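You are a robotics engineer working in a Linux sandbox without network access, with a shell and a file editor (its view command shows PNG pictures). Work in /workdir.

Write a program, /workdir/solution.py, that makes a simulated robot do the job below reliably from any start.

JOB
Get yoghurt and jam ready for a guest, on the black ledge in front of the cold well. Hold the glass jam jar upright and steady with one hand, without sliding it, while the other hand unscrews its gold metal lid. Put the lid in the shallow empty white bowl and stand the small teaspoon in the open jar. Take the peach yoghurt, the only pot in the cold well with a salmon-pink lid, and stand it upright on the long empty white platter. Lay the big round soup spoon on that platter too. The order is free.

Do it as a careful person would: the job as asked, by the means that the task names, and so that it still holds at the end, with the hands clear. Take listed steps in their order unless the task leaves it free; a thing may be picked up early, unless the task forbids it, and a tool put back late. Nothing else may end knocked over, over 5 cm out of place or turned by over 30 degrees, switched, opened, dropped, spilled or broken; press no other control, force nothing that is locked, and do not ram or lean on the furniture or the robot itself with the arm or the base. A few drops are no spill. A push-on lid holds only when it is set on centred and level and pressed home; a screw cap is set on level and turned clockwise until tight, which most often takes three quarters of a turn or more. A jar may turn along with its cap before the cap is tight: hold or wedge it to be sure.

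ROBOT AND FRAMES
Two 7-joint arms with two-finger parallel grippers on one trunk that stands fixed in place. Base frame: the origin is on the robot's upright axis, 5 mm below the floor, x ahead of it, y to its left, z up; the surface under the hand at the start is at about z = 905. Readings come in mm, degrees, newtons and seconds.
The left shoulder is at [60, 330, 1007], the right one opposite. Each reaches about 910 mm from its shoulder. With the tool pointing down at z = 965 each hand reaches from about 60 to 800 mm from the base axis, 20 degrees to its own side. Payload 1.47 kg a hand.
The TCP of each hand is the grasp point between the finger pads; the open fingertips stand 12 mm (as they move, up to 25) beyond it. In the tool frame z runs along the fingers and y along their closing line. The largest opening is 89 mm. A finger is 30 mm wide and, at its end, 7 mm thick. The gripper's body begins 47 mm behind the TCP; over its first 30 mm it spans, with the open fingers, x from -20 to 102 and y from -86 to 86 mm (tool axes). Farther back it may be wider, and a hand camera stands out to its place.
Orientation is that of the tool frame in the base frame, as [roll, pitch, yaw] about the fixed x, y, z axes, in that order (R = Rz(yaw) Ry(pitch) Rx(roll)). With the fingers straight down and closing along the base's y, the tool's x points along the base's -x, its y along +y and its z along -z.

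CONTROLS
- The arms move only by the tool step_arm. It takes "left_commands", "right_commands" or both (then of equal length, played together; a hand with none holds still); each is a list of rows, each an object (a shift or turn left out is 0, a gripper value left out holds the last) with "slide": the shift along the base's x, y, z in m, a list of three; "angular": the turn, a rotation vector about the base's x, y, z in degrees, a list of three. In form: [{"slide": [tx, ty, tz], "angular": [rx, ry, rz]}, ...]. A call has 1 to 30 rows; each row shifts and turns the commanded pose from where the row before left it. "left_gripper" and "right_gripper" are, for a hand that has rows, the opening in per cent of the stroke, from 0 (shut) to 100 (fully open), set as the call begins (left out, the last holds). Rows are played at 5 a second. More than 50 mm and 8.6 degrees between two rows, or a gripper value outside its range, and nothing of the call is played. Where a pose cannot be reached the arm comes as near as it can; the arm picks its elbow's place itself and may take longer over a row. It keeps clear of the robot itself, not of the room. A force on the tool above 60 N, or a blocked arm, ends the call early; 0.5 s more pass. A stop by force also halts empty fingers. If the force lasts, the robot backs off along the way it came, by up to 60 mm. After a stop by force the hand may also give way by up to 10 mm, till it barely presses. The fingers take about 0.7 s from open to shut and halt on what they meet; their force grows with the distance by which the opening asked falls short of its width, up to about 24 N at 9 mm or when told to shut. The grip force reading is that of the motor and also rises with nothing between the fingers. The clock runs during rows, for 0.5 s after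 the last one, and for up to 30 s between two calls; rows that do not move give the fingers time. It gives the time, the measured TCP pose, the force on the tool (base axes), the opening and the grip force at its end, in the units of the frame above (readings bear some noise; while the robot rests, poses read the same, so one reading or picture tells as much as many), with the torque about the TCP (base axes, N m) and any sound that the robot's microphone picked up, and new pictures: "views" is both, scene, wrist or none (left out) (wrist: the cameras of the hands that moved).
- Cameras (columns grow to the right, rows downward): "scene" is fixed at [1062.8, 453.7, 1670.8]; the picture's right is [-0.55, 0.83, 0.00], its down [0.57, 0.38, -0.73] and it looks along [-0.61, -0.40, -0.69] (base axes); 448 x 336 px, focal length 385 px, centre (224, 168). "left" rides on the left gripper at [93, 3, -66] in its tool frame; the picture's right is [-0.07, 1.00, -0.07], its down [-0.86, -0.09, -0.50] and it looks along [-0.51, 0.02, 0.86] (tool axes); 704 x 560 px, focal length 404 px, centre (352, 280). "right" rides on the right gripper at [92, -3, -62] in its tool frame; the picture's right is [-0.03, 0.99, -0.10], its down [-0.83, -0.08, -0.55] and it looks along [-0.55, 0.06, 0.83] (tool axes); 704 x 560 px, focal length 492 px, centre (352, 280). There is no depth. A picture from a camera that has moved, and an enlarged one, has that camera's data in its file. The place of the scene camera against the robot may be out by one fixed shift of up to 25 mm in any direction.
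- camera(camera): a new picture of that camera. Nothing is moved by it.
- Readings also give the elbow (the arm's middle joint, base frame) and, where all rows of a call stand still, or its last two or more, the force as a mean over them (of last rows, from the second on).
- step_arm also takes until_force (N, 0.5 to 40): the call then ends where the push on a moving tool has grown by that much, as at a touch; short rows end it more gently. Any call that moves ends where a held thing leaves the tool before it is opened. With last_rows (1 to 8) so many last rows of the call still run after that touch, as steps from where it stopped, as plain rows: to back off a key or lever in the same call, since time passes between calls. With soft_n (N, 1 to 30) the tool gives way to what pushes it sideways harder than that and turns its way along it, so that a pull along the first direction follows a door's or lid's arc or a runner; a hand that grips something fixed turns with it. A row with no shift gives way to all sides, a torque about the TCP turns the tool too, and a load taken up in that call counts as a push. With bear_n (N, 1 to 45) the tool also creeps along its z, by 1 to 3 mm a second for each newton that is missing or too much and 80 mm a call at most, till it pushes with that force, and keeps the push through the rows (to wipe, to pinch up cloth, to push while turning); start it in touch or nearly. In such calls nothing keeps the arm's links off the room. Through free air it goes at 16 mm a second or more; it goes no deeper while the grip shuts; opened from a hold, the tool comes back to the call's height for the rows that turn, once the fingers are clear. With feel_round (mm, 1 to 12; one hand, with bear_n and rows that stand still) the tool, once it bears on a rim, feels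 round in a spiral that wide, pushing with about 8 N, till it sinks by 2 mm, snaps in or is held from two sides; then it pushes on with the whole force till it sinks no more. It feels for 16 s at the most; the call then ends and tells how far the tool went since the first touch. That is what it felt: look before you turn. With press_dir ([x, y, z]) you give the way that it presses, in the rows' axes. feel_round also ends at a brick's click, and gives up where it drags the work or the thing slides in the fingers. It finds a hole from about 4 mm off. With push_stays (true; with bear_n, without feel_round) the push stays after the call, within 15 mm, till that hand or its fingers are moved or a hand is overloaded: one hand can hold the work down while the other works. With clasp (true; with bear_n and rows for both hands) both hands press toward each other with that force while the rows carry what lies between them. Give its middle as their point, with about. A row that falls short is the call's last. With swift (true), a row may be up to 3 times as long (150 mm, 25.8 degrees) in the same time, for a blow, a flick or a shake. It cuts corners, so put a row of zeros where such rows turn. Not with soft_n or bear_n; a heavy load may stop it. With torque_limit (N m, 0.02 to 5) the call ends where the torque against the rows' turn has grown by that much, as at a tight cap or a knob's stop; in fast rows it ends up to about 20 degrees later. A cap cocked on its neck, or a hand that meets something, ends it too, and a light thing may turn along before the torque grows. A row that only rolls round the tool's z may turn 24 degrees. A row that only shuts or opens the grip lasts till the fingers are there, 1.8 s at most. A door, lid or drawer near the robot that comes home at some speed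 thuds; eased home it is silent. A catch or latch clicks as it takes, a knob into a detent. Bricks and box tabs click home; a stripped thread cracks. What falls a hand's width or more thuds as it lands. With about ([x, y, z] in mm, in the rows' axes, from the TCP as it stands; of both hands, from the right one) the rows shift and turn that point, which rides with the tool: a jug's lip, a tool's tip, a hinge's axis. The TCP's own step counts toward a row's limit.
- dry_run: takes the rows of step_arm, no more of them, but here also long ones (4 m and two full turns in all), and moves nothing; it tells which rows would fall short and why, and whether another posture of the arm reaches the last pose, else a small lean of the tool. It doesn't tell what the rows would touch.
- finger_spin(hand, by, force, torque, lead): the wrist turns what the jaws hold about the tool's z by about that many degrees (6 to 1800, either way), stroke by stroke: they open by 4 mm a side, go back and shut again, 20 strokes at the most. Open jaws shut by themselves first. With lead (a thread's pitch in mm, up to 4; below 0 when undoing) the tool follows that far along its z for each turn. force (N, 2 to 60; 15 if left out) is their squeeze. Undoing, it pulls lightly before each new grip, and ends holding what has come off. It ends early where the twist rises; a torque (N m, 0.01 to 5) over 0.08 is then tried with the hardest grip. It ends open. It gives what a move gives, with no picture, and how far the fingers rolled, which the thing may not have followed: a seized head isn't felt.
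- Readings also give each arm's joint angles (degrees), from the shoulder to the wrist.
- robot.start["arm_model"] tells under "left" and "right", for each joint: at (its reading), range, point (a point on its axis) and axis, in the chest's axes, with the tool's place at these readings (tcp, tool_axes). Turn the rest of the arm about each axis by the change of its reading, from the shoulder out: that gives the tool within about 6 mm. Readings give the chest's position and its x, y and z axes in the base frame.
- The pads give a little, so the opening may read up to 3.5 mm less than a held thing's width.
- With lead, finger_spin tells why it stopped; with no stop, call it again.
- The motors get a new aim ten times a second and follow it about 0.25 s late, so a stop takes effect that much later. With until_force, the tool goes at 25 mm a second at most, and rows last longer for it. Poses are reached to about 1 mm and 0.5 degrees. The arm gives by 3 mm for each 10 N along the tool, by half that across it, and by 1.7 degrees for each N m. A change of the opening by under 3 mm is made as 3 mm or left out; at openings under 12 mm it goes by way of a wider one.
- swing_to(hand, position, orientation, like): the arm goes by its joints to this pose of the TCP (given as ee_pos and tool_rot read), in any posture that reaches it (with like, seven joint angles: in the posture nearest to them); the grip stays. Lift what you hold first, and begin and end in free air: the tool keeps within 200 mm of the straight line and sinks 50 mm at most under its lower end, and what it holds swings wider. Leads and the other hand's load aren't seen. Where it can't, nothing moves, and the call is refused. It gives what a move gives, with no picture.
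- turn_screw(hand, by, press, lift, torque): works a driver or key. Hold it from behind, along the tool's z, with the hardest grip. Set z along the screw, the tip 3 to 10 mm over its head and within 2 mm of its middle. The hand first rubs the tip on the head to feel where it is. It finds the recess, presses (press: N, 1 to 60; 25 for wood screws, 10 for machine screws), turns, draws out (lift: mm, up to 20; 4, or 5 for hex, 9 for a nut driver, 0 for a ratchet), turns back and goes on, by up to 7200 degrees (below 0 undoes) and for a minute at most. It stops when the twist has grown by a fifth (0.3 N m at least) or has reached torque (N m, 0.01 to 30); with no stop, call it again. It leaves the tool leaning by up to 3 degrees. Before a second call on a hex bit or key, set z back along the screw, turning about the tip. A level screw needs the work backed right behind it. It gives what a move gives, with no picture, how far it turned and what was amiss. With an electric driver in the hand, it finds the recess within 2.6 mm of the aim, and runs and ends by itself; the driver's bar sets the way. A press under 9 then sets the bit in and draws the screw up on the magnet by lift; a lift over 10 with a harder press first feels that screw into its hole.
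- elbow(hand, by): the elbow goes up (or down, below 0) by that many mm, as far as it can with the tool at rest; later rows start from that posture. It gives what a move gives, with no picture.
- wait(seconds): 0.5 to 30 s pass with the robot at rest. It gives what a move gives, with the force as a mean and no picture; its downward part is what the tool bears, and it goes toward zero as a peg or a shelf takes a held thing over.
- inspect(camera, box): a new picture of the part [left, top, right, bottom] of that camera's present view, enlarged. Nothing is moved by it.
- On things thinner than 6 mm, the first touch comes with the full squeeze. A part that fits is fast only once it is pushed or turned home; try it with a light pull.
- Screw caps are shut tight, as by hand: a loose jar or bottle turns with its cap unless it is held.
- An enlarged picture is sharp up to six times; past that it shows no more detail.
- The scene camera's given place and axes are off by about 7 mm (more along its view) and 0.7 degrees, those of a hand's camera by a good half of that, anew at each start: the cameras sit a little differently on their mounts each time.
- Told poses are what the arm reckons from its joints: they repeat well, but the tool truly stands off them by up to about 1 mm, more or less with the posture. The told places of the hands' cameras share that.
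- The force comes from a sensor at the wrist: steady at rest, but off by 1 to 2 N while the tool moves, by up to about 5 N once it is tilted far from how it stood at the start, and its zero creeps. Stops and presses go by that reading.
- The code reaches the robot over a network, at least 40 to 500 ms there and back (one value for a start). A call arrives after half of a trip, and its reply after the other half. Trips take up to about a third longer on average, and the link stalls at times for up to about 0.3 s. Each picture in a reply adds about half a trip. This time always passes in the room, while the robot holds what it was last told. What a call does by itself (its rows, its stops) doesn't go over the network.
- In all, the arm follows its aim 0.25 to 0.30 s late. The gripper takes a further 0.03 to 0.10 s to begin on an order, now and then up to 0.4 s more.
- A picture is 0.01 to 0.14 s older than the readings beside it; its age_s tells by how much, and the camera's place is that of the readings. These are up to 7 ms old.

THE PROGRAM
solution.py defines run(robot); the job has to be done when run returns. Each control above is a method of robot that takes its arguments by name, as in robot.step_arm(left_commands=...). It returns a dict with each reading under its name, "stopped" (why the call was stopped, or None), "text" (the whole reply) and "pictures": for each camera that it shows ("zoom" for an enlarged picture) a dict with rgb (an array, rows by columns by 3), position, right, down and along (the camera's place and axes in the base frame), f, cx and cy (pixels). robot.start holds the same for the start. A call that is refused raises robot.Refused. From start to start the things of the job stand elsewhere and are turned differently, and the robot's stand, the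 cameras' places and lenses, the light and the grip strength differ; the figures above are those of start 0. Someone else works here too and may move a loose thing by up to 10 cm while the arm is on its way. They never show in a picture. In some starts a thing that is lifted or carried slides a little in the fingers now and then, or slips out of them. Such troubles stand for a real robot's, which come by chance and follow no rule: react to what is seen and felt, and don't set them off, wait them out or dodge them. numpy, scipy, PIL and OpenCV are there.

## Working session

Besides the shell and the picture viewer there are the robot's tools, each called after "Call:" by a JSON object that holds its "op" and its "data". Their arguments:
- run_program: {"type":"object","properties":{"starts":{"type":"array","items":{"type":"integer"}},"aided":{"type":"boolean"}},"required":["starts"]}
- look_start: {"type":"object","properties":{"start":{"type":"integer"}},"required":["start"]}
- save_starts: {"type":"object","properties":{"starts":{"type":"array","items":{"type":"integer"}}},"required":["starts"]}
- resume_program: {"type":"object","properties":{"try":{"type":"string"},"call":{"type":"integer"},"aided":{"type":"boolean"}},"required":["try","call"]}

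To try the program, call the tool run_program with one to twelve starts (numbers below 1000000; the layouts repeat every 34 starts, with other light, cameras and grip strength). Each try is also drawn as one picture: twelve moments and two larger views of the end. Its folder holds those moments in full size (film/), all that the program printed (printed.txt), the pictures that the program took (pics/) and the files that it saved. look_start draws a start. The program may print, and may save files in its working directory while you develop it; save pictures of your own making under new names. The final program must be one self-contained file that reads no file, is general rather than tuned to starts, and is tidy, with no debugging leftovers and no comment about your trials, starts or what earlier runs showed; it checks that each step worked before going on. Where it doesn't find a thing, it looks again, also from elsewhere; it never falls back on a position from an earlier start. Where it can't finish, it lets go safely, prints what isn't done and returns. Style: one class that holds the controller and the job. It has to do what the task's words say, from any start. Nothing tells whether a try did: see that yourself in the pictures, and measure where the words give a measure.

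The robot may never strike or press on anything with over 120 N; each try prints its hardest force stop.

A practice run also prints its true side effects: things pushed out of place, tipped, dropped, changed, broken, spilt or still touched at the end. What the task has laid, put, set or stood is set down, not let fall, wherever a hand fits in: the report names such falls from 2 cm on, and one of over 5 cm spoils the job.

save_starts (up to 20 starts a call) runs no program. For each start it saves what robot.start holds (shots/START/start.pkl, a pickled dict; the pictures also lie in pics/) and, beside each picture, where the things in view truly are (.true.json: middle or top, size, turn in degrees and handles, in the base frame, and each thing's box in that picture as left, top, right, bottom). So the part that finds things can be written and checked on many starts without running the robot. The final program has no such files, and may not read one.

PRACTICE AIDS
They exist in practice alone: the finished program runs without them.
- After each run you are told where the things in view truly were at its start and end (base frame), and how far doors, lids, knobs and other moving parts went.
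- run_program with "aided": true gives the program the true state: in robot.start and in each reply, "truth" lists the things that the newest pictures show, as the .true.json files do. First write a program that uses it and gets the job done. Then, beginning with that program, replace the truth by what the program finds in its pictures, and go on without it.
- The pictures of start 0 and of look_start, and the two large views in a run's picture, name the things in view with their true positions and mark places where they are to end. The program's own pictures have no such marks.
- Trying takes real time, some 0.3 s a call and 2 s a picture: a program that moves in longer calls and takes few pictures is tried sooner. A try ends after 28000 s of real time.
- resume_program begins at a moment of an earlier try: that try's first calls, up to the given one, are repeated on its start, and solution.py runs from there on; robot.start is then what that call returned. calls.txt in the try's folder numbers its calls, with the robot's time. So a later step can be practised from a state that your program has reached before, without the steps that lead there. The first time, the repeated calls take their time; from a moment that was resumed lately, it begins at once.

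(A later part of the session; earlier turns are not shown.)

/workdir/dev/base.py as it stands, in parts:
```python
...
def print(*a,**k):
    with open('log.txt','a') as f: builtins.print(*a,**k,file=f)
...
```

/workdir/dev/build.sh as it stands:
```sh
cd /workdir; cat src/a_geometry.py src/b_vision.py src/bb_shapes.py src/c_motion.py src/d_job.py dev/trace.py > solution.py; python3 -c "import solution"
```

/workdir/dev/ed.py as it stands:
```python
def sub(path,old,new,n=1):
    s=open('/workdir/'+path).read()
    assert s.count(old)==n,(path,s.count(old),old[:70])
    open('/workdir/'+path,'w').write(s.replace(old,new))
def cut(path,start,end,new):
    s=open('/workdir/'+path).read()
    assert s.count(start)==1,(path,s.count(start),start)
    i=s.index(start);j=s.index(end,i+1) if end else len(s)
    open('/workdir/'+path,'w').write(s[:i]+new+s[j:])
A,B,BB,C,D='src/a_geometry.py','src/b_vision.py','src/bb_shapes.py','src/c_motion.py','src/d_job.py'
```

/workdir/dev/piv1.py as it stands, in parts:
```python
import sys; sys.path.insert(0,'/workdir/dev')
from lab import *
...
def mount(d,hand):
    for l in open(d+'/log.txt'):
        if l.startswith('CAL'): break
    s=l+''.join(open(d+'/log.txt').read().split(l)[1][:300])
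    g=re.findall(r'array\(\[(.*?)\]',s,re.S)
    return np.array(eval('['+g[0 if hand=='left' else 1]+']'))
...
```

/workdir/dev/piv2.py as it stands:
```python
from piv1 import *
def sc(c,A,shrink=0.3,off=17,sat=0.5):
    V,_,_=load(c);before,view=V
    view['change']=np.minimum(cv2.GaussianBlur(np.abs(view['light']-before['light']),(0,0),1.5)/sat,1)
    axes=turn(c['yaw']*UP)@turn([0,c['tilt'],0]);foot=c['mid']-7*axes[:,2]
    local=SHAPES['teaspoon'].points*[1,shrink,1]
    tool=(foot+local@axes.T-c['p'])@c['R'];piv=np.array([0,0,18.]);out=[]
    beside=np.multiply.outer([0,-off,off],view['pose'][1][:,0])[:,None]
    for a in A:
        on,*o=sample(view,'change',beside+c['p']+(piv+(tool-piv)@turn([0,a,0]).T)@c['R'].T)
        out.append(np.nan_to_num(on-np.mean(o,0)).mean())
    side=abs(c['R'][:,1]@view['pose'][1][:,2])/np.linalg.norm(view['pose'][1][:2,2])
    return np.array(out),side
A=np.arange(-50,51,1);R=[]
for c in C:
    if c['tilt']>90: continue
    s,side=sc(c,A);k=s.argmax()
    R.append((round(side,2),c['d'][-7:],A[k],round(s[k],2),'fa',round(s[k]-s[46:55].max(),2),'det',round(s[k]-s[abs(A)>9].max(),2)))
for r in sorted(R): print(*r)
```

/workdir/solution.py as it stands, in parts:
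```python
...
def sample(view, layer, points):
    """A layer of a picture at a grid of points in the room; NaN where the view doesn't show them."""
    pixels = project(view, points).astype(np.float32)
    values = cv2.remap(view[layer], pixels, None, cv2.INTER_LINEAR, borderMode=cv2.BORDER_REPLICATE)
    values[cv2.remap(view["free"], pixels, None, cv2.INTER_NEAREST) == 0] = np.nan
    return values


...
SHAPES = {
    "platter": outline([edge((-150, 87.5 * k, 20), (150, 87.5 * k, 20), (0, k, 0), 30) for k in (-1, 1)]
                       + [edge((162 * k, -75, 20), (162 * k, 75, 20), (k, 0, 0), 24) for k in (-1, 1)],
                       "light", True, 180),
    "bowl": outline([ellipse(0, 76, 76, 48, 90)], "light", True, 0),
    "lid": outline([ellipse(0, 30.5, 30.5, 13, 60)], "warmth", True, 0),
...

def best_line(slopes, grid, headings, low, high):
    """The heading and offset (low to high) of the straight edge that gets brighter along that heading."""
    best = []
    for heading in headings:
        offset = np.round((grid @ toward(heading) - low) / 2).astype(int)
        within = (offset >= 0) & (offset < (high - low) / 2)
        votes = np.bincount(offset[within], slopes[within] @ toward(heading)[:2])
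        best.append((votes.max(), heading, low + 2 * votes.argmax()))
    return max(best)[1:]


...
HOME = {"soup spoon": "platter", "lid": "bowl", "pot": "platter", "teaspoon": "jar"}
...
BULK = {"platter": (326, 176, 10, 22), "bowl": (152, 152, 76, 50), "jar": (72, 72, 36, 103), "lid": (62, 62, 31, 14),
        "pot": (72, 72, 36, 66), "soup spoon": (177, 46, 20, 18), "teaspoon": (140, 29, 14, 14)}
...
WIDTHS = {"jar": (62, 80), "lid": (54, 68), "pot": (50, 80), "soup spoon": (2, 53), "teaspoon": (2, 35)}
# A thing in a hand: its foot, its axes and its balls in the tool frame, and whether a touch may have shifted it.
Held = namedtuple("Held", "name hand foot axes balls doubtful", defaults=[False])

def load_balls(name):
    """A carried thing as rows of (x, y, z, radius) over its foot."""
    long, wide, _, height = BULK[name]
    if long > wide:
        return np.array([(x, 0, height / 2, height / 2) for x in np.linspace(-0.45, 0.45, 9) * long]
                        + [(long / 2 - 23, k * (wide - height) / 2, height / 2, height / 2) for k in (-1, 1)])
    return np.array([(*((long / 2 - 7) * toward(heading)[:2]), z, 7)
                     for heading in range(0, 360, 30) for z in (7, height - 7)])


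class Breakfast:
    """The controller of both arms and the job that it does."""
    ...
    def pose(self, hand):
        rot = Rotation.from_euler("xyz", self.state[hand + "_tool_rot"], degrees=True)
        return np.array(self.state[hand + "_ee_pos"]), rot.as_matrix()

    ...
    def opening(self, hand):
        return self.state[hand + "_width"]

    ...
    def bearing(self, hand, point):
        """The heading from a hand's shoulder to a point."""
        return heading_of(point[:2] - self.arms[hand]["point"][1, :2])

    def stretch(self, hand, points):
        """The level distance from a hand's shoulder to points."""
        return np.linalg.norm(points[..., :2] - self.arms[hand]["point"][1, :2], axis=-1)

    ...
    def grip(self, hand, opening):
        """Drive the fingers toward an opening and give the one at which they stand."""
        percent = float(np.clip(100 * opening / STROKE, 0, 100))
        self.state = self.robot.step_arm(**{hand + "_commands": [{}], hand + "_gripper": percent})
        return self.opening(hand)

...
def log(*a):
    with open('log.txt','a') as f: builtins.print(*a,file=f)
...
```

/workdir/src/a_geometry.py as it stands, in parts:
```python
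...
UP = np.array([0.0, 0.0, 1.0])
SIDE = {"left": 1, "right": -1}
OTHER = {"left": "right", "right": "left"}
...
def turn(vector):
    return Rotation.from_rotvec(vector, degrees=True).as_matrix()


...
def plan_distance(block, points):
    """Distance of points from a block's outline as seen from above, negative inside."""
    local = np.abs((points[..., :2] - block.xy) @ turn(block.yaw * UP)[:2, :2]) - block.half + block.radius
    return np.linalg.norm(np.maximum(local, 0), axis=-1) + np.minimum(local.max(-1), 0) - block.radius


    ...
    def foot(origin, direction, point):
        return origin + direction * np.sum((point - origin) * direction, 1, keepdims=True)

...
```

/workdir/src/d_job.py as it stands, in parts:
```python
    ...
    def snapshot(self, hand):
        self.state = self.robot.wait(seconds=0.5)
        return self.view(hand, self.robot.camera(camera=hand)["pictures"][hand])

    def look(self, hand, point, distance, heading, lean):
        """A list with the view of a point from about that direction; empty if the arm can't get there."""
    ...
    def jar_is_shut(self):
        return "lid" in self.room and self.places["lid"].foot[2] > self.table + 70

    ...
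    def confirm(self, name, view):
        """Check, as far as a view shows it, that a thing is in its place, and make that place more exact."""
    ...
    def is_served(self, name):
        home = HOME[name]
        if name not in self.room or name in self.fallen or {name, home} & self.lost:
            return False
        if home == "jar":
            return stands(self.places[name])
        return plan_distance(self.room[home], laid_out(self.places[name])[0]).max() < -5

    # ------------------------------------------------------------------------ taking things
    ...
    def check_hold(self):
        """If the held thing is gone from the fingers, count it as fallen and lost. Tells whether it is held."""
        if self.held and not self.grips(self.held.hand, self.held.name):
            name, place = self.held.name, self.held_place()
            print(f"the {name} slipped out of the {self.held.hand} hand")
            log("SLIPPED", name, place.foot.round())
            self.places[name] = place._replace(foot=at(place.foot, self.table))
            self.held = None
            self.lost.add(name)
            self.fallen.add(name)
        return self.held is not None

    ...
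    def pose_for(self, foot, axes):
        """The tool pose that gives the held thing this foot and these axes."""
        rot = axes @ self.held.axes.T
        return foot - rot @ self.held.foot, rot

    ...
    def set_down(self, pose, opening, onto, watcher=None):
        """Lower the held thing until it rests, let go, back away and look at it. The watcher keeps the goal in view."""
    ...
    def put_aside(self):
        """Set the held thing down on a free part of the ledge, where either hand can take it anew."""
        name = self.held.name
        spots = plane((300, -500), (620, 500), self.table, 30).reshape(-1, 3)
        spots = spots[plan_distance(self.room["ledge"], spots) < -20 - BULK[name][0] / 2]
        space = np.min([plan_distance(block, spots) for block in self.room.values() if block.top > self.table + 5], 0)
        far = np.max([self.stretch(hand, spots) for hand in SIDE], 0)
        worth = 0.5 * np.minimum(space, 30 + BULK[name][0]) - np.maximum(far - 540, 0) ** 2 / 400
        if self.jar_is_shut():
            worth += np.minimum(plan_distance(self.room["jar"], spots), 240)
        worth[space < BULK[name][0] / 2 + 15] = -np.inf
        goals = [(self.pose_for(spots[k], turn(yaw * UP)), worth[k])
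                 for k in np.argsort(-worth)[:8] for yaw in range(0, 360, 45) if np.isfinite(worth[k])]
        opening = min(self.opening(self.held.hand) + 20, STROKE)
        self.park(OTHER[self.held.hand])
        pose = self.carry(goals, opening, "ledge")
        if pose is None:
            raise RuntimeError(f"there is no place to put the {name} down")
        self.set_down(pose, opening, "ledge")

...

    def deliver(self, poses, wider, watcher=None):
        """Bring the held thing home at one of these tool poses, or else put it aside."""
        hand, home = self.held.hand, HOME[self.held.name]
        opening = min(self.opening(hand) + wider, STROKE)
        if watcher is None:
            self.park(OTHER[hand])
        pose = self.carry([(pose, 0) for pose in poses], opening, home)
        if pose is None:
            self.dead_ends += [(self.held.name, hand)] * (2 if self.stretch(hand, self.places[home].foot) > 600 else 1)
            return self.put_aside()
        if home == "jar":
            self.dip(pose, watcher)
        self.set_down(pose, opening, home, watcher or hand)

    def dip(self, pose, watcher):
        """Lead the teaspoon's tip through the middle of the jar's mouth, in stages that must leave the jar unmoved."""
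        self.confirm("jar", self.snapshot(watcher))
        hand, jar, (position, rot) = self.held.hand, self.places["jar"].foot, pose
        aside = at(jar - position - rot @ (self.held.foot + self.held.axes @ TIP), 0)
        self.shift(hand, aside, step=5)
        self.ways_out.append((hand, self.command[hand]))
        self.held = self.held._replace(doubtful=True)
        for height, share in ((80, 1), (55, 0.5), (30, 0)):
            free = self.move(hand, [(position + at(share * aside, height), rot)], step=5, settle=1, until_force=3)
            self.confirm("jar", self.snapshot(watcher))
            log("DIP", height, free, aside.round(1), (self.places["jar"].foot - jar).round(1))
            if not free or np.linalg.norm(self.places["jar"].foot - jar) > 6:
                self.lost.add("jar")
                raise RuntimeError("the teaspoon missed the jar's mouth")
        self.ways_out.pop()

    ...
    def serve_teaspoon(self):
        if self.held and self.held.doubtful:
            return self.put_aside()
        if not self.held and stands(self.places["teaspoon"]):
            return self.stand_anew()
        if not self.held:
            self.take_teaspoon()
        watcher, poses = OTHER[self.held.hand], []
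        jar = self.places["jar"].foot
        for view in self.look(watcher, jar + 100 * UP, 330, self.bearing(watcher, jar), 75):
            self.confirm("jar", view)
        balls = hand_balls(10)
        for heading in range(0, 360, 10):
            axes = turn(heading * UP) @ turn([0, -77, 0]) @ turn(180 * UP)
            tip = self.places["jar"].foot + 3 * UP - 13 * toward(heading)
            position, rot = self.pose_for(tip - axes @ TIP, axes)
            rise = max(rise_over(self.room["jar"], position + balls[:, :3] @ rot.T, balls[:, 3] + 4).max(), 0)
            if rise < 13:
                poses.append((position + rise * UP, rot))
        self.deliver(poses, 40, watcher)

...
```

View /tmp/m.png

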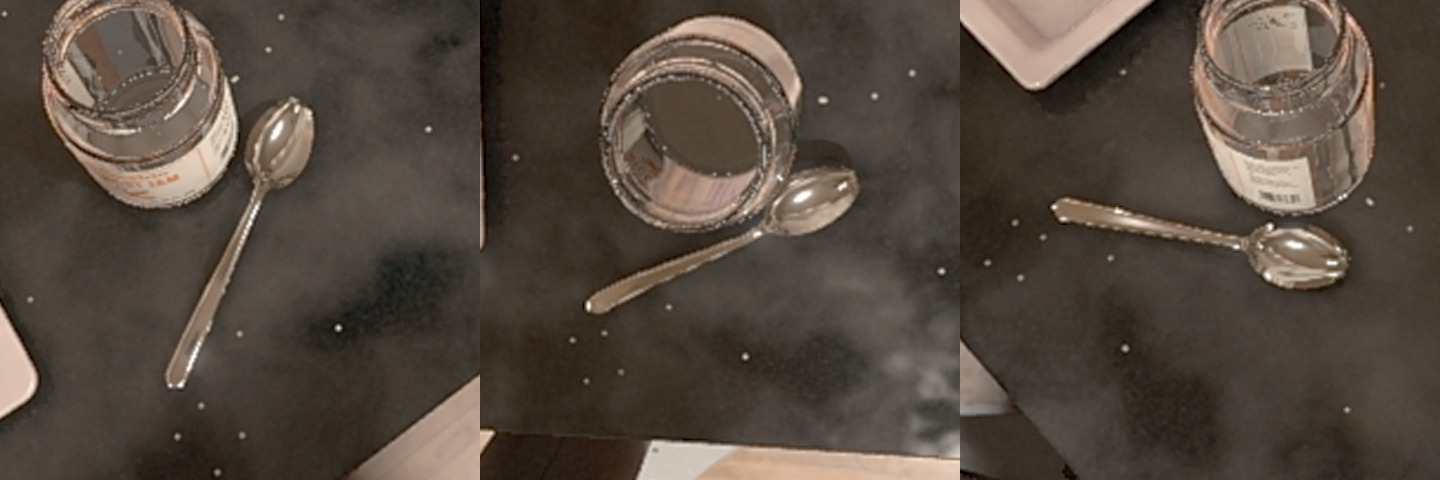

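```bash
cd /workdir && cp -r src bak/src_047 && python3 - <<'E'
import sys; sys.path.insert(0,'/workdir/dev')
from ed import *
sub(BB,'''def best_line(''','''def newness(before, view, shapes):
    """For rows of points: how much more a view has changed there, since before, than to their left and right."""
    change = np.minimum(2 * cv2.GaussianBlur(np.abs(view["light"] - before["light"]), (0, 0), 1.5), 1)
    left, middle, right = (sample(dict(view, change=change), "change", shapes + aside * view["pose"][1][:, 0])
                           for aside in (-17, 0, 17))
    return np.nan_to_num(middle - (left + right) / 2).mean(1)


def best_line(''')
sub(BB,'''def load_balls(name):''','''def swung(held, angle):
    """A hold after the thing has turned about the line between the fingertips."""
    rot = turn([0, angle, 0])
    shift = 18 * (UP - rot @ UP)
    balls = np.column_stack([held.balls[:, :3] @ rot.T + shift, held.balls[:, 3]])
    return held._replace(foot=rot @ held.foot + shift, axes=rot @ held.axes, balls=balls)


def load_balls(name):''')
sub(BB,"and whether a touch may have shifted it.","and whether it may have shifted there.")
sub(D,'''        spots = spots[plan_distance(self.room["ledge"], spots) < -20 - BULK[name][0] / 2]
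        space = np.min([plan_distance(block, spots) for block in self.room.values() if block.top > self.table + 5], 0)
        far = np.max([self.stretch(hand, spots) for hand in SIDE], 0)
        worth = 0.5 * np.minimum(space, 30 + BULK[name][0]) - np.maximum(far - 540, 0) ** 2 / 400
        if self.jar_is_shut():
            worth += np.minimum(plan_distance(self.room["jar"], spots), 240)
        worth[space < BULK[name][0] / 2 + 15] = -np.inf
        goals = [(self.pose_for(spots[k], turn(yaw * UP)), worth[k])
                 for k in np.argsort(-worth)[:8] for yaw in range(0, 360, 45) if np.isfinite(worth[k])]
''','''        far = np.max([self.stretch(hand, spots) for hand in SIDE], 0)
        handy, goals = -np.maximum(far - 540, 0) ** 2 / 400, []
        if self.jar_is_shut():
            handy += np.minimum(plan_distance(self.room["jar"], spots), 240)
        for axes in turn(np.outer(self.room["ledge"].yaw + np.arange(0, 360, 45), UP)):
            rims = spots[:, None] + SHAPES[name].points @ axes.T
            gaps = [plan_distance(block, rims) for block in self.room.values() if block.top > self.table + 5]
            space = np.min([*gaps, -plan_distance(self.room["ledge"], rims)], axis=(0, 2))
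            worth = handy + np.minimum(space, 70)
            goals += [(self.pose_for(spots[k], axes), worth[k]) for k in np.argsort(-worth) if space[k] > 20][:8]
''')
sub(D,'''            self.held = None
            self.lost.add(name)
            self.grip(hand, self.opening(hand) + 20)''','''            self.held = None
            self.lost |= {name, HOME[name]}
            self.grip(hand, self.opening(hand) + 20)''')
sub(D,'''    def deliver(self, poses, wider, watcher=None):
        """Bring the held thing home at one of these tool poses, or else put it aside."""''','''    def deliver(self, poses, wider, watch=None):
        """Bring the held thing home at one of these tool poses, or else put it aside.

        Watch is the other hand's view of the jar; that hand then stays where it is and looks on.
        """''')
sub(D,"        if watcher is None:\n","        if watch is None:\n")
sub(D,'''        if home == "jar":
            self.dip(pose, watcher)
        self.set_down(pose, opening, home, watcher or hand)
''','''        if watch:
            self.check_hang(watch)
            self.dip(pose, OTHER[hand])
        self.set_down(pose, opening, home, OTHER[hand] if watch else hand)

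    def check_hang(self, before):
        """Check that the teaspoon, which has come into view since before, hasn't turned in the fingers."""
        view, (position, rot) = self.snapshot(before["hand"]), self.pose(self.held.hand)
        angles, spine = np.arange(-90, 91, 2), SHAPES["teaspoon"].points * [1, 0.3, 1]
        holds = [swung(self.held, angle) for angle in angles]
        fits = newness(before, view, position + np.array([hold.foot + spine @ hold.axes.T for hold in holds]) @ rot.T)
        log("HANG", angles[fits.argmax()], fits.max().round(2), fits[np.abs(angles) < 5].max().round(2))
        if fits.max() > fits[np.abs(angles) < 5].max() + 0.05:
            self.held = holds[fits.argmax()]._replace(doubtful=True)
            raise RuntimeError("the teaspoon has turned in the fingers")
        self.confirm("jar", view)
''')
sub(D,'''jar unmoved."""
        self.confirm("jar", self.snapshot(watcher))
''','''jar unmoved."""
''')
sub(D,'''        for view in self.look(watcher, jar + 100 * UP, 330, self.bearing(watcher, jar), 75):
''','''        views = self.look(watcher, jar + 120 * UP, 330, self.bearing(watcher, jar), 75)
        for view in views:
''')
sub(D,"self.deliver(poses, 40, watcher)","self.deliver(poses, 40, *views)")
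E
grep -n "Block = \|def plan_distance" -A8 src/a_geometry.py | head -30; grep -n "spots = plane" src/d_job.py
cat > dev/inject_pivot.py <<'E'


_serve_teaspoon = Breakfast.serve_teaspoon
_confirm = Breakfast.look
def _skewed(self, hand, point, distance, heading, lean):
    """test only: the program is told a wrong hold the first time, as if the teaspoon had pivoted"""
    if lean == 75 and self.held and not getattr(self, "_true", None):
        angle = [20, -20, 10, -10, 14, -14, 35, -35][int(abs(self.places["jar"].foot[1]) * 7) % 8]
        self._true = self.held
        self.held = swung(self.held, angle)
        print("injected pivot", angle)
    return _confirm(self, hand, point, distance, heading, lean)
Breakfast.look = _skewed
E
sed -i 's/spots = plane((300, -500), (620, 500), self.table, 30)/spots = plane((300, -500), (620, 500), self.table, 25)/' src/d_job.py
sh dev/build.sh; cat dev/inject_pivot.py >> solution.py; python3 -c "import solution"; cd dev; sed -i 's/A=np.arange(-50,51,1)/A=np.arange(-90,91,2)/; s/s\[46:55\]/s[abs(A)<5]/' piv2.py; python3 piv2.py | awk '$6>0'
```

```text
23:Block = namedtuple("Block", "xy yaw half radius top taper", defaults=[0.0])
24-
25-
26-# ---------------------------------------------------------------------------- geometry
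27-
28-def turn(vector):
29-    return Rotation.from_rotvec(vector, degrees=True).as_matrix()
30-
31-
--
72:def plan_distance(block, points):
73-    """Distance of points from a block's outline as seen from above, negative inside."""
74-    local = np.abs((points[..., :2] - block.xy) @ turn(block.yaw * UP)[:2, :2]) - block.half + block.radius
75-    return np.linalg.norm(np.maximum(local, 0), axis=-1) + np.minimum(local.max(-1), 0) - block.radius
76-
77-
78-def block_distance(block, points):
79-    above = points[..., 2] - block.top
80-    side = plan_distance(block, points) - block.taper * np.minimum(above, 0)
431:        spots = plane((300, -500), (620, 500), self.table, 30).reshape(-1, 3)
0.47 start18 6 0.28 fa 0.02 det 0.06
0.55 tart108 -6 0.27 fa 0.01 det 0.1
```

```bash
cd /workdir && grep -lE "put_aside/carry" runs/0[234]*/log.txt | sed 's/.*start//; s/\/log.txt//' | awk '{printf "%s(%d) ", $1, $1%34}'
```

```text
29(29) 31(31) 7(7) 102(0) 105(3) 109(7) 109(7) 116(14) 125(23) 129(27) 131(29) 133(31) 135(33) 125(23) 174(4) 184(14) 227(23) 228(24) 
```

Call:
{"op": "run_program", "data": {"starts": [227,228,229,218,109,129,131,133,135,174], "aided": true}}

```text
start 227: the program ran to its end; ended at 1075 s after 782 calls; force stops 0; side effects: none; picture: runs/048_start227/film.png
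truly, at the start (base frame, mm): apricot jam jar middle [371.0, 214.0, 951.0], turned -120.0 degrees; lid middle [371.0, 214.0, 1000.0], turned -87.0 degrees; spare bowl top [546.0, -266.0, 906.0], turned -4.0 degrees; teaspoon middle [423.0, 43.0, 907.0], turned 118.0 degrees; jam top [371.0, 214.0, 904.0], turned -120.0 degrees; peach yoghurt pot middle [789.0, -175.0, 803.0], turned -15.0 degrees; spare platter middle [486.0, 446.0, 910.0], turned -87.0 degrees; soup spoon middle [356.0, 386.0, 909.0], turned -99.0 degrees; fridge switch middle [339.0, -18.0, 792.0], turned to 10.0 degrees (shut -10.0, open 10.0); cold well thermostat middle [309.0, 416.0, 790.0], turned to -25.0 degrees (shut -75.0, open 75.0); fridge thermostat middle [336.0, -103.0, 790.0], turned to -25.0 degrees (shut -75.0, open 75.0); cooling switch middle [312.0, 501.0, 792.0], turned to 10.0 degrees (shut -10.0, open 10.0); spare bowl middle [546.0, -266.0, 925.0], turned -4.0 degrees; canopy light switch middle [308.0, 576.0, 792.0], turned to 10.0 degrees (shut -10.0, open 10.0)
truly, at the end (base frame, mm): apricot jam jar middle [372.0, 213.0, 951.0], turned -120.0 degrees; jam top [372.0, 213.0, 904.0], turned -120.0 degrees; peach yoghurt pot middle [491.0, 354.0, 937.0], turned -17.0 degrees; spare platter middle [486.0, 446.0, 910.0], turned -87.0 degrees; soup spoon middle [468.0, 482.0, 913.0], turned -102.0 degrees; foil lid middle [490.0, 351.0, 970.0], its own corners [[459.0, 336.0, 970.0], [508.0, 321.0, 970.0], [523.0, 371.0, 970.0], [474.0, 386.0, 970.0]], 100% lying open; canopy light switch middle [308.0, 576.0, 792.0], turned to 10.0 degrees (shut -10.0, open 10.0); cooling switch middle [312.0, 501.0, 792.0], turned to 10.0 degrees (shut -10.0, open 10.0); cold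 well thermostat middle [309.0, 416.0, 790.0], turned to -25.0 degrees (shut -75.0, open 75.0); side plate middle [365.0, 917.0, 941.0], turned -92.0 degrees
truly, parts that move: fridge switch turns from -10 (shut) to 10 (open) degrees: 10 at the start, 10 to 10 on the way, 10 at the end; cold well thermostat turns from -75 (shut) to 75 (open) degrees: -25 at the start, -25 to -25 on the way, -25 at the end; fridge thermostat turns from -75 (shut) to 75 (open) degrees: -25 at the start, -25 to -25 on the way, -25 at the end; cooling switch turns from -10 (shut) to 10 (open) degrees: 10 at the start, 10 to 10 on the way, 10 at the end; canopy light switch turns from -10 (shut) to 10 (open) degrees: 10 at the start, 10 to 10 on the way, 10 at the end; kitchen scale tare button slides from 0 (shut) to 2 (open) mm: -0 at the start, -0 to -0 on the way, -0 at the end; glass cupboard drawer slides from 0 (shut) to 475 (open) mm: 0 at the start, 0 to 0 on the way, 0 at the end
injected pivot -20
the teaspoon isn't where it was
the teaspoon has turned in the fingers
there is no place to put the teaspoon down
there is no place to put the teaspoon down
there is no place to put the teaspoon down
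the teaspoon is not to be seen
the teaspoon is not to be seen
the teaspoon is not to be seen
the teaspoon is not to be seen
the teaspoon is not to be seen
not done: the teaspoon hasn't been brought to the jar

start 228: the program ran to its end; ended at 1241 s after 899 calls; force stops 0; side effects: none; picture: runs/048_start228/film.png
truly, at the start (base frame, mm): apricot jam jar middle [419.0, -118.0, 952.0], turned 0.0 degrees; lid middle [419.0, -118.0, 1000.0], turned 0.0 degrees; spare bowl top [390.0, -427.0, 907.0], turned 120.0 degrees; teaspoon middle [322.0, -133.0, 908.0], turned -97.0 degrees; jam top [419.0, -118.0, 905.0], turned 0.0 degrees; peach yoghurt pot middle [728.0, -250.0, 804.0], turned -20.0 degrees; spare platter middle [506.0, 333.0, 911.0], turned 82.0 degrees; soup spoon middle [389.0, 61.0, 910.0], turned 47.0 degrees; spare bowl middle [390.0, -427.0, 926.0], turned 120.0 degrees; fridge thermostat middle [284.0, -140.0, 791.0], turned to -25.0 degrees (shut -75.0, open 75.0); fridge switch middle [294.0, -55.0, 793.0], turned to 10.0 degrees (shut -10.0, open 10.0)
truly, at the end (base frame, mm): apricot jam jar middle [426.0, -121.0, 952.0], turned 3.0 degrees; lid middle [390.0, -429.0, 914.0], turned -42.0 degrees; spare bowl top [390.0, -428.0, 907.0], turned 120.0 degrees; jam top [426.0, -121.0, 905.0], turned 3.0 degrees; peach yoghurt pot middle [492.0, 242.0, 938.0], turned -5.0 degrees; spare platter middle [506.0, 333.0, 911.0], turned 82.0 degrees; soup spoon middle [496.0, 371.0, 914.0], turned 65.0 degrees; spare bowl middle [390.0, -428.0, 926.0], turned 120.0 degrees; cereal bowl middle [558.0, -688.0, 932.0], turned -140.0 degrees; foil lid middle [492.0, 240.0, 971.0], its own corners [[464.0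, 218.0, 971.0], [515.0, 214.0, 971.0], [520.0, 266.0, 971.0], [468.0, 270.0, 971.0]], 100% lying open
truly, parts that move: fridge thermostat turns from -75 (shut) to 75 (open) degrees: -25 at the start, -25 to -25 on the way, -25 at the end; fridge switch turns from -10 (shut) to 10 (open) degrees: 10 at the start, 10 to 10 on the way, 10 at the end; kitchen scale tare button slides from 0 (shut) to 2 (open) mm: -0 at the start, -0 to -0 on the way, -0 at the end; glass cupboard drawer slides from 0 (shut) to 475 (open) mm: 0 at the start, 0 to 0 on the way, 0 at the end; cold well thermostat turns from -75 (shut) to 75 (open) degrees: -25 at the start, -25 to -25 on the way, -25 at the end
the soup spoon didn't get to the platter
the soup spoon slipped out of the left hand
the teaspoon isn't where it was
injected pivot 20
the teaspoon has turned in the fingers
the teaspoon has turned in the fingers
the teaspoon has turned in the fingers
the teaspoon has turned in the fingers
the teaspoon is not to be seen
the teaspoon is not to be seen
the teaspoon is not to be seen
the teaspoon is not to be seen
the teaspoon is not to be seen
not done: the teaspoon hasn't been brought to the jar

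start 229: the program ran to its end; ended at 1041 s after 562 calls; force stops 0; side effects: none; picture: runs/048_start229/film.png
truly, at the start (base frame, mm): apricot jam jar middle [488.0, -280.0, 952.0], turned -133.0 degrees; lid middle [488.0, -280.0, 1000.0], turned -133.0 degrees; spare bowl top [517.0, -450.0, 906.0], turned -157.0 degrees; teaspoon middle [371.0, -235.0, 907.0], turned 94.0 degrees; jam top [488.0, -280.0, 904.0], turned -133.0 degrees; peach yoghurt pot middle [786.0, -271.0, 803.0], turned -19.0 degrees; spare platter middle [536.0, 27.0, 911.0], turned -92.0 degrees; soup spoon middle [380.0, 179.0, 909.0], turned -90.0 degrees; spare bowl middle [517.0, -450.0, 925.0], turned -157.0 degrees; kitchen scale tare button middle [670.0, -475.0, 919.0], slid to -0.0 (shut 0.0, open 2.0); kitchen scale middle [765.0, -511.0, 909.0], turned -144.0 degrees; fridge switch middle [347.0, -87.0, 793.0], turned to 10.0 degrees (shut -10.0, open 10.0); fridge thermostat middle [339.0, -172.0, 790.0], turned to -25.0 degrees (shut -75.0, open 75.0); cereal bowl middle [638.0, -733.0, 936.0], turned -123.0 degrees
truly, at the end (base frame, mm): apricot jam jar middle [488.0, -280.0, 952.0], turned -133.0 degrees; lid middle [515.0, -449.0, 913.0], turned -173.0 degrees; spare bowl top [517.0, -450.0, 906.0], turned -157.0 degrees; teaspoon middle [488.0, -281.0, 967.0], turned 100.0 degrees; jam top [488.0, -280.0, 904.0], turned -133.0 degrees; peach yoghurt pot middle [535.0, -67.0, 937.0], turned -4.0 degrees; spare platter middle [536.0, 27.0, 911.0], turned -92.0 degrees; soup spoon middle [524.0, 63.0, 913.0], turned -93.0 degrees; spare bowl middle [517.0, -450.0, 925.0], turned -157.0 degrees
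truly, parts that move: kitchen scale tare button slides from 0 (shut) to 2 (open) mm: -0 at the start, -0 to -0 on the way, -0 at the end; fridge switch turns from -10 (shut) to 10 (open) degrees: 10 at the start, 10 to 10 on the way, 10 at the end; fridge thermostat turns from -75 (shut) to 75 (open) degrees: -25 at the start, -25 to -25 on the way, -25 at the end; glass cupboard drawer slides from 0 (shut) to 475 (open) mm: 0 at the start, 0 to 0 on the way, 0 at the end; cold well thermostat turns from -75 (shut) to 75 (open) degrees: -25 at the start, -25 to -25 on the way, -25 at the end; canopy light switch turns from -10 (shut) to 10 (open) degrees: 10 at the start, 10 to 10 on the way, 10 at the end; cooling switch turns from -10 (shut) to 10 (open) degrees: 10 at the start, 10 to 10 on the way, 10 at the end
injected pivot -35
the teaspoon isn't where it was
the teaspoon isn't where it was
the teaspoon has turned in the fingers
the teaspoon isn't where it was
all is served

start 218: the program ran to its end; ended at 779 s after 441 calls; force stops 0; side effects: none; picture: runs/048_start218/film.png
truly, at the start (base frame, mm): apricot jam jar middle [426.0, 191.0, 946.0], turned -175.0 degrees; lid middle [426.0, 191.0, 995.0], turned -97.0 degrees; spare bowl top [468.0, -332.0, 900.0], turned 62.0 degrees; teaspoon middle [320.0, -271.0, 902.0], turned -120.0 degrees; jam top [426.0, 191.0, 898.0], turned -175.0 degrees; peach yoghurt pot middle [702.0, -317.0, 797.0], turned -23.0 degrees; spare platter middle [525.0, 412.0, 905.0], turned -99.0 degrees; soup spoon middle [344.0, 256.0, 904.0], turned -90.0 degrees; spare bowl middle [468.0, -332.0, 919.0], turned 62.0 degrees; fridge switch middle [278.0, -101.0, 787.0], turned to 10.0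 degrees (shut -10.0, open 10.0); cold well thermostat middle [307.0, 333.0, 785.0], turned to -25.0 degrees (shut -75.0, open 75.0); foil lid middle [610.0, -69.0, 822.0], its own corners [[582.0, -71.0, 824.0], [617.0, -98.0, 831.0], [639.0, -67.0, 820.0], [604.0, -42.0, 814.0]], 100% lying open
truly, at the end (base frame, mm): apricot jam jar middle [426.0, 191.0, 946.0], turned -174.0 degrees; lid middle [463.0, -334.0, 907.0], turned 102.0 degrees; spare bowl top [467.0, -332.0, 900.0], turned 61.0 degrees; teaspoon middle [425.0, 192.0, 961.0], turned -93.0 degrees; peach yoghurt pot middle [511.0, 321.0, 931.0], turned -36.0 degrees; spare platter middle [525.0, 411.0, 905.0], turned -99.0 degrees; soup spoon middle [515.0, 449.0, 908.0], turned -84.0 degrees; spare bowl middle [467.0, -332.0, 919.0], turned 61.0 degrees; foil lid middle [510.0, 319.0, 965.0], its own corners [[475.0, 315.0, 965.0], [517.0, 285.0, 965.0], [547.0, 326.0, 965.0], [506.0, 357.0, 965.0]], 100% lying open; side plate middle [485.0, 805.0, 935.0], turned -100.0 degrees; side plate middle [485.0, 805.0, 929.0], turned -105.0 degrees; side plate middle [485.0, 805.0, 923.0], turned -93.0 degrees; kitchen scale middle [585.0, -562.0, 903.0], turned -107.0 degrees; side plate middle [485.0, 805.0, 917.0], turned -92.0 degrees; side plate middle [485.0, 805.0, 911.0], turned -99.0 degrees; side plate middle [485.0, 805.0, 904.0], turned -113.0 degrees
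truly, parts that move: fridge switch turns from -10 (shut) to 10 (open) degrees: 10 at the start, 10 to 10 on the way, 10 at the end; cold well thermostat turns from -75 (shut) to 75 (open) degrees: -25 at the start, -25 to -25 on the way, -25 at the end; kitchen scale tare button slides from 0 (shut) to 2 (open) mm: -0 at the start, -0 to -0 on the way, -0 at the end; glass cupboard drawer slides from 0 (shut) to 475 (open) mm: 0 at the start, 0 to 0 on the way, 0 at the end
injected pivot -20
the teaspoon isn't where it was
all is served

start 109: the program ran to its end; ended at 673 s after 431 calls; force stops 0; side effects: none; picture: runs/048_start109/film.png
truly, at the start (base frame, mm): apricot jam jar middle [524.0, 191.0, 952.0], turned 24.0 degrees; lid middle [524.0, 191.0, 1001.0], turned 45.0 degrees; spare bowl top [536.0, 22.0, 907.0], turned 0.0 degrees; teaspoon middle [360.0, 143.0, 908.0], turned -70.0 degrees; jam top [524.0, 191.0, 905.0], turned 24.0 degrees; peach yoghurt pot middle [772.0, -247.0, 804.0], turned -19.0 degrees; spare platter middle [512.0, 421.0, 911.0], turned -91.0 degrees; soup spoon middle [365.0, 399.0, 910.0], turned -90.0 degrees; spare bowl middle [536.0, 22.0, 926.0], turned 0.0 degrees; cold well thermostat middle [333.0, 376.0, 791.0], turned to -25.0 degrees (shut -75.0, open 75.0); cooling switch middle [342.0, 461.0, 793.0], turned to 10.0 degrees (shut -10.0, open 10.0)
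truly, at the end (base frame, mm): apricot jam jar middle [524.0, 190.0, 952.0], turned 24.0 degrees; lid middle [536.0, 22.0, 914.0], turned 7.0 degrees; spare bowl top [535.0, 22.0, 907.0], turned 0.0 degrees; teaspoon middle [527.0, 191.0, 968.0], turned -119.0 degrees; peach yoghurt pot middle [510.0, 329.0, 938.0], turned -18.0 degrees; spare platter middle [512.0, 421.0, 911.0], turned -91.0 degrees; soup spoon middle [496.0, 458.0, 914.0], turned -91.0 degrees; foil lid middle [510.0, 326.0, 971.0], its own corners [[478.0, 312.0, 971.0], [527.0, 296.0, 971.0], [543.0, 345.0, 971.0], [494.0, 361.0, 971.0]], 100% lying open
truly, parts that move: cold well thermostat turns from -75 (shut) to 75 (open) degrees: -25 at the start, -25 to -25 on the way, -25 at the end; cooling switch turns from -10 (shut) to 10 (open) degrees: 10 at the start, 10 to 10 on the way, 10 at the end; fridge thermostat turns from -75 (shut) to 75 (open) degrees: -25 at the start, -25 to -25 on the way, -25 at the end; kitchen scale tare button slides from 0 (shut) to 2 (open) mm: -0 at the start, -0 to -0 on the way, -0 at the end; fridge switch turns from -10 (shut) to 10 (open) degrees: 10 at the start, 10 to 10 on the way, 10 at the end
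the teaspoon isn't where it was
injected pivot -14
all is served

start 129: the program ran to its end; ended at 830 s after 512 calls; force stops 0; side effects: none; picture: runs/048_start129/film.png
truly, at the start (base frame, mm): apricot jam jar middle [513.0, 158.0, 950.0], turned 99.0 degrees; lid middle [513.0, 158.0, 998.0], turned 99.0 degrees; spare bowl top [410.0, -221.0, 905.0], turned 91.0 degrees; teaspoon middle [358.0, -12.0, 906.0], turned -44.0 degrees; jam top [513.0, 158.0, 903.0], turned 99.0 degrees; peach yoghurt pot middle [714.0, -180.0, 802.0], turned -16.0 degrees; spare platter middle [455.0, 485.0, 909.0], turned 85.0 degrees; soup spoon middle [299.0, 371.0, 908.0], turned -95.0 degrees; spare bowl middle [410.0, -221.0, 924.0], turned 91.0 degrees; fridge switch middle [268.0, -14.0, 791.0], turned to 10.0 degrees (shut -10.0, open 10.0); foil lid middle [594.0, 56.0, 826.0], its own corners [[566.0, 51.0, 828.0], [605.0, 28.0, 835.0], [623.0, 61.0, 824.0], [585.0, 82.0, 818.0]], 100% lying open; fridge thermostat middle [263.0, -99.0, 789.0], turned to -25.0 degrees (shut -75.0, open 75.0); cold well thermostat middle [246.0, 420.0, 789.0], turned to -25.0 degrees (shut -75.0, open 75.0); foil lid middle [624.0, 60.0, 827.0], its own corners [[614.0, 44.0, 849.0], [636.0, 83.0, 843.0], [634.0, 75.0, 805.0], [613.0, 38.0, 812.0]], 21% lying open; foil lid middle [613.0, 99.0, 830.0], its own corners [[588.0, 97.0, 815.0], [604.0, 81.0, 854.0], [637.0, 101.0, 845.0], [620.0, 116.0, 808.0]], 64% lying open; cream cheese portion middle [631.0, 56.0, 827.0], turned 59.0 degrees
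truly, at the end (base frame, mm): apricot jam jar middle [511.0, 157.0, 950.0], turned 100.0 degrees; lid middle [410.0, -221.0, 912.0], turned 56.0 degrees; spare bowl top [410.0, -221.0, 905.0], turned 91.0 degrees; teaspoon middle [509.0, 157.0, 966.0], turned 49.0 degrees; peach yoghurt pot middle [449.0, 392.0, 936.0], turned -13.0 degrees; spare platter middle [455.0, 485.0, 909.0], turned 85.0 degrees; soup spoon middle [444.0, 522.0, 912.0], turned -95.0 degrees; foil lid middle [448.0, 390.0, 969.0], its own corners [[418.0, 373.0, 969.0], [468.0, 361.0, 969.0], [480.0, 411.0, 969.0], [429.0, 423.0, 968.0]], 100% lying open; side plate middle [368.0, 910.0, 933.0], turned -98.0 degrees; side plate middle [368.0, 910.0, 927.0], turned -86.0 degrees; side plate middle [368.0, 910.0, 921.0], turned -86.0 degrees; spare bowl middle [410.0, -221.0, 924.0], turned 91.0 degrees
truly, parts that move: fridge switch turns from -10 (shut) to 10 (open) degrees: 10 at the start, 10 to 10 on the way, 10 at the end; fridge thermostat turns from -75 (shut) to 75 (open) degrees: -25 at the start, -25 to -25 on the way, -25 at the end; cold well thermostat turns from -75 (shut) to 75 (open) degrees: -25 at the start, -25 to -25 on the way, -25 at the end; kitchen scale tare button slides from 0 (shut) to 2 (open) mm: -0 at the start, -0 to -0 on the way, -0 at the end
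the teaspoon isn't where it was
injected pivot 14
the teaspoon has turned in the fingers
the teaspoon isn't where it was
all is served

start 131: the program ran to its end; ended at 1105 s after 758 calls; force stops 0; side effects: teaspoon on the floor; picture: runs/048_start131/film.png
truly, at the start (base frame, mm): apricot jam jar middle [345.0, 96.0, 960.0], turned 155.0 degrees; lid middle [345.0, 96.0, 1008.0], turned 155.0 degrees; spare bowl top [410.0, -472.0, 914.0], turned -50.0 degrees; teaspoon middle [490.0, -134.0, 915.0], turned 164.0 degrees; jam top [345.0, 96.0, 912.0], turned 155.0 degrees; peach yoghurt pot middle [739.0, -294.0, 811.0], turned -21.0 degrees; spare platter middle [537.0, 383.0, 919.0], turned 81.0 degrees; soup spoon middle [392.0, 459.0, 918.0], turned -93.0 degrees; fridge switch middle [308.0, -93.0, 801.0], turned to 10.0 degrees (shut -10.0, open 10.0); fridge thermostat middle [296.0, -178.0, 798.0], turned to -25.0 degrees (shut -75.0, open 75.0); cold well thermostat middle [320.0, 341.0, 798.0], turned to -25.0 degrees (shut -75.0, open 75.0)
truly, at the end (base frame, mm): apricot jam jar middle [341.0, 49.0, 960.0], turned 150.0 degrees; lid middle [409.0, -472.0, 921.0], turned 110.0 degrees; spare bowl top [410.0, -472.0, 914.0], turned -50.0 degrees; jam top [341.0, 49.0, 912.0], turned 150.0 degrees; peach yoghurt pot middle [523.0, 292.0, 945.0], turned -36.0 degrees; spare platter middle [537.0, 383.0, 919.0], turned 81.0 degrees; soup spoon middle [527.0, 421.0, 922.0], turned -99.0 degrees; spare bowl middle [410.0, -472.0, 933.0], turned -50.0 degrees; side plate middle [481.0, 819.0, 949.0], turned -97.0 degrees; side plate middle [481.0, 820.0, 943.0], turned -102.0 degrees; side plate middle [481.0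, 819.0, 937.0], turned -91.0 degrees; side plate middle [481.0, 820.0, 931.0], turned -90.0 degrees; foil lid middle [522.0, 290.0, 978.0], its own corners [[487.0, 286.0, 979.0], [529.0, 256.0, 979.0], [559.0, 298.0, 979.0], [518.0, 328.0, 979.0]], 100% lying open; side plate middle [481.0, 820.0, 924.0], turned -96.0 degrees; side plate middle [481.0, 820.0, 918.0], turned -110.0 degrees; kitchen scale tare button middle [614.0, -537.0, 927.0], slid to -0.0 (shut 0.0, open 2.0)
truly, parts that move: fridge switch turns from -10 (shut) to 10 (open) degrees: 10 at the start, 10 to 10 on the way, 10 at the end; fridge thermostat turns from -75 (shut) to 75 (open) degrees: -25 at the start, -25 to -25 on the way, -25 at the end; cold well thermostat turns from -75 (shut) to 75 (open) degrees: -25 at the start, -25 to -25 on the way, -25 at the end; kitchen scale tare button slides from 0 (shut) to 2 (open) mm: -0 at the start, -0 to -0 on the way, -0 at the end; glass cupboard drawer slides from 0 (shut) to 475 (open) mm: 0 at the start, 0 to 0 on the way, 0 at the end; canopy light switch turns from -10 (shut) to 10 (open) degrees: 10 at the start, 10 to 10 on the way, 10 at the end; cooling switch turns from -10 (shut) to 10 (open) degrees: 10 at the start, 10 to 10 on the way, 10 at the end
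injected pivot 35
the teaspoon has turned in the fingers
the teaspoon has turned in the fingers
the teaspoon slipped out of the right hand
the teaspoon wasn't set down
the teaspoon has turned in the fingers
the teaspoon isn't where it was
the teaspoon isn't where it was
the teaspoon is not to be seen
the teaspoon is not to be seen
not done: the teaspoon hasn't been brought to the jar

start 133: the program ran to its end; ended at 1206 s after 863 calls; force stops 0; side effects: jam was moved or tipped; picture: runs/048_start133/film.png
truly, at the start (base frame, mm): apricot jam jar middle [327.0, 89.0, 955.0], turned -127.0 degrees; lid middle [327.0, 89.0, 1004.0], turned -58.0 degrees; spare bowl top [449.0, -240.0, 909.0], turned 106.0 degrees; teaspoon middle [382.0, -35.0, 910.0], turned 153.0 degrees; jam top [327.0, 89.0, 907.0], turned -127.0 degrees; peach yoghurt pot middle [717.0, -287.0, 806.0], turned -21.0 degrees; spare platter middle [480.0, 382.0, 914.0], turned -93.0 degrees; soup spoon middle [330.0, 253.0, 913.0], turned 78.0 degrees; spare bowl middle [449.0, -240.0, 928.0], turned 106.0 degrees; fridge switch middle [286.0, -85.0, 796.0], turned to 10.0 degrees (shut -10.0, open 10.0); fridge thermostat middle [274.0, -169.0, 793.0], turned to -25.0 degrees (shut -75.0, open 75.0); foil lid middle [617.0, -42.0, 831.0], its own corners [[588.0, -45.0, 833.0], [625.0, -71.0, 840.0], [645.0, -39.0, 829.0], [609.0, -15.0, 823.0]], 100% lying open; foil lid middle [639.0, -1.0, 835.0], its own corners [[614.0, -1.0, 820.0], [629.0, -18.0, 859.0], [663.0, -1.0, 850.0], [648.0, 15.0, 813.0]], 64% lying open; foil lid middle [647.0, -41.0, 832.0], its own corners [[635.0, -55.0, 854.0], [661.0, -18.0, 848.0], [658.0, -26.0, 809.0], [633.0, -61.0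, 817.0]], 21% lying open; cream cheese portion middle [641.0, -7.0, 831.0], turned -46.0 degrees; cream cheese portion middle [653.0, -45.0, 832.0], turned 54.0 degrees
truly, at the end (base frame, mm): apricot jam jar middle [318.0, 89.0, 955.0], turned -113.0 degrees; lid middle [450.0, -238.0, 916.0], turned -175.0 degrees; peach yoghurt pot middle [478.0, 290.0, 940.0], turned -21.0 degrees; spare platter middle [480.0, 382.0, 914.0], turned -93.0 degrees; soup spoon middle [467.0, 418.0, 917.0], turned 72.0 degrees; canopy light switch middle [316.0, 510.0, 796.0], turned to 10.0 degrees (shut -10.0, open 10.0); foil lid middle [477.0, 288.0, 974.0], its own corners [[444.0, 275.0, 974.0], [492.0, 256.0, 974.0], [511.0, 305.0, 974.0], [462.0, 323.0, 974.0]], 100% lying open; side plate middle [463.0, 828.0, 944.0], turned -98.0 degrees; cooling switch middle [312.0, 435.0, 796.0], turned to 10.0 degrees (shut -10.0, open 10.0); side plate middle [463.0, 828.0, 913.0], turned -111.0 degrees; cold well thermostat middle [300.0, 350.0, 793.0], turned to -25.0 degrees (shut -75.0, open 75.0); spare bowl middle [450.0, -240.0, 928.0], turned 106.0 degrees
truly, parts that move: fridge switch turns from -10 (shut) to 10 (open) degrees: 10 at the start, 10 to 10 on the way, 10 at the end; fridge thermostat turns from -75 (shut) to 75 (open) degrees: -25 at the start, -25 to -25 on the way, -25 at the end; cold well thermostat turns from -75 (shut) to 75 (open) degrees: -25 at the start, -25 to -25 on the way, -25 at the end; cooling switch turns from -10 (shut) to 10 (open) degrees: 10 at the start, 10 to 10 on the way, 10 at the end; canopy light switch turns from -10 (shut) to 10 (open) degrees: 10 at the start, 10 to 10 on the way, 10 at the end; kitchen scale tare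 button slides from 0 (shut) to 2 (open) mm: -0 at the start, -0 to -0 on the way, -0 at the end; glass cupboard drawer slides from 0 (shut) to 475 (open) mm: 0 at the start, 0 to 0 on the way, 0 at the end
injected pivot -10
the teaspoon has turned in the fingers
the teaspoon has turned in the fingers
the teaspoon isn't where it was
the teaspoon has turned in the fingers
the teaspoon has turned in the fingers
the teaspoon is not to be seen
the teaspoon is not to be seen
the teaspoon is not to be seen
the teaspoon is not to be seen
the teaspoon is not to be seen
not done: the teaspoon hasn't been brought to the jar

start 135: the program ran to its end; ended at 1472 s after 988 calls; force stops 0; side effects: jam tipped; jam was pushed out of place; jam was moved or tipped; picture: runs/048_start135/film.png
truly, at the start (base frame, mm): apricot jam jar middle [370.0, 109.0, 949.0], turned -79.0 degrees; lid middle [370.0, 109.0, 997.0], turned -79.0 degrees; spare bowl top [507.0, -100.0, 903.0], turned -51.0 degrees; teaspoon middle [496.0, 73.0, 905.0], turned 41.0 degrees; jam top [370.0, 109.0, 901.0], turned -79.0 degrees; peach yoghurt pot middle [793.0, -169.0, 800.0], turned -15.0 degrees; spare platter middle [505.0, 466.0, 908.0], turned -81.0 degrees; soup spoon middle [347.0, 412.0, 907.0], turned 104.0 degrees; spare bowl middle [507.0, -100.0, 922.0], turned -51.0 degrees; fridge switch middle [343.0, -14.0, 790.0], turned to 10.0 degrees (shut -10.0, open 10.0); fridge thermostat middle [340.0, -99.0, 788.0], turned to -25.0 degrees (shut -75.0, open 75.0); cold well thermostat middle [311.0, 420.0, 788.0], turned to -25.0 degrees (shut -75.0, open 75.0)
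truly, at the end (base frame, mm): apricot jam jar middle [510.0, 107.0, 932.0], turned -65.0 degrees; teaspoon middle [458.0, 87.0, 906.0], turned 16.0 degrees; peach yoghurt pot middle [519.0, 375.0, 934.0], turned -74.0 degrees; spare platter middle [506.0, 466.0, 908.0], turned -81.0 degrees; soup spoon middle [485.0, 498.0, 911.0], turned 99.0 degrees; foil lid middle [517.0, 374.0, 968.0], its own corners [[487.0, 392.0, 968.0], [502.0, 343.0, 967.0], [551.0, 357.0, 968.0], [537.0, 407.0, 968.0]], 100% lying open; canopy light switch middle [310.0, 581.0, 790.0], turned to 10.0 degrees (shut -10.0, open 10.0); cooling switch middle [314.0, 506.0, 790.0], turned to 10.0 degrees (shut -10.0, open 10.0); cold well thermostat middle [311.0, 420.0, 788.0], turned to -25.0 degrees (shut -75.0, open 75.0)
truly, parts that move: fridge switch turns from -10 (shut) to 10 (open) degrees: 10 at the start, 10 to 10 on the way, 10 at the end; fridge thermostat turns from -75 (shut) to 75 (open) degrees: -25 at the start, -25 to -25 on the way, -25 at the end; cold well thermostat turns from -75 (shut) to 75 (open) degrees: -25 at the start, -25 to -25 on the way, -25 at the end; cooling switch turns from -10 (shut) to 10 (open) degrees: 10 at the start, 10 to 10 on the way, 10 at the end; canopy light switch turns from -10 (shut) to 10 (open) degrees: 10 at the start, 10 to 10 on the way, 10 at the end; kitchen scale tare button slides from 0 (shut) to 2 (open) mm: -0 at the start, -0 to -0 on the way, -0 at the end; glass cupboard drawer slides from 0 (shut) to 475 (open) mm: 0 at the start, 0 to 0 on the way, 0 at the end
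the soup spoon isn't where it was
injected pivot -35
the teaspoon has turned in the fingers
the teaspoon isn't where it was
the teaspoon is not to be seen
the teaspoon is not to be seen
the teaspoon is not to be seen
the teaspoon is not to be seen
the teaspoon is not to be seen
the teaspoon is not to be seen
the teaspoon is not to be seen
the teaspoon is not to be seen
not done: the teaspoon hasn't been brought to the jar

start 174: the program ran to its end; ended at 612 s after 338 calls; force stops 0; side effects: none; picture: runs/048_start174/film.png
truly, at the start (base frame, mm): apricot jam jar middle [505.0, -102.0, 948.0], turned 75.0 degrees; lid middle [505.0, -102.0, 996.0], turned 75.0 degrees; spare bowl top [513.0, -306.0, 902.0], turned 112.0 degrees; teaspoon middle [496.0, -478.0, 903.0], turned -29.0 degrees; peach yoghurt pot middle [735.0, -309.0, 799.0], turned -19.0 degrees; spare platter middle [494.0, 162.0, 907.0], turned -91.0 degrees; soup spoon middle [344.0, 35.0, 906.0], turned -97.0 degrees; spare bowl middle [513.0, -306.0, 921.0], turned 112.0 degrees; fridge thermostat middle [288.0, -206.0, 786.0], turned to -25.0 degrees (shut -75.0, open 75.0); fridge switch middle [297.0, -121.0, 789.0], turned to 10.0 degrees (shut -10.0, open 10.0)
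truly, at the end (base frame, mm): apricot jam jar middle [510.0, -106.0, 948.0], turned 76.0 degrees; lid middle [514.0, -305.0, 909.0], turned 36.0 degrees; spare bowl top [513.0, -305.0, 902.0], turned 112.0 degrees; teaspoon middle [509.0, -105.0, 963.0], turned -49.0 degrees; jam top [510.0, -106.0, 900.0], turned 76.0 degrees; peach yoghurt pot middle [492.0, 69.0, 933.0], turned -19.0 degrees; spare platter middle [494.0, 162.0, 907.0], turned -91.0 degrees; soup spoon middle [481.0, 198.0, 910.0], turned -91.0 degrees; spare bowl middle [513.0, -305.0, 921.0], turned 112.0 degrees; cereal bowl middle [577.0, -769.0, 930.0], turned -54.0 degrees
truly, parts that move: fridge thermostat turns from -75 (shut) to 75 (open) degrees: -25 at the start, -25 to -25 on the way, -25 at the end; fridge switch turns from -10 (shut) to 10 (open) degrees: 10 at the start, 10 to 10 on the way, 10 at the end; kitchen scale tare button slides from 0 (shut) to 2 (open) mm: -0 at the start, -0 to -0 on the way, -0 at the end
injected pivot 14
all is served
```

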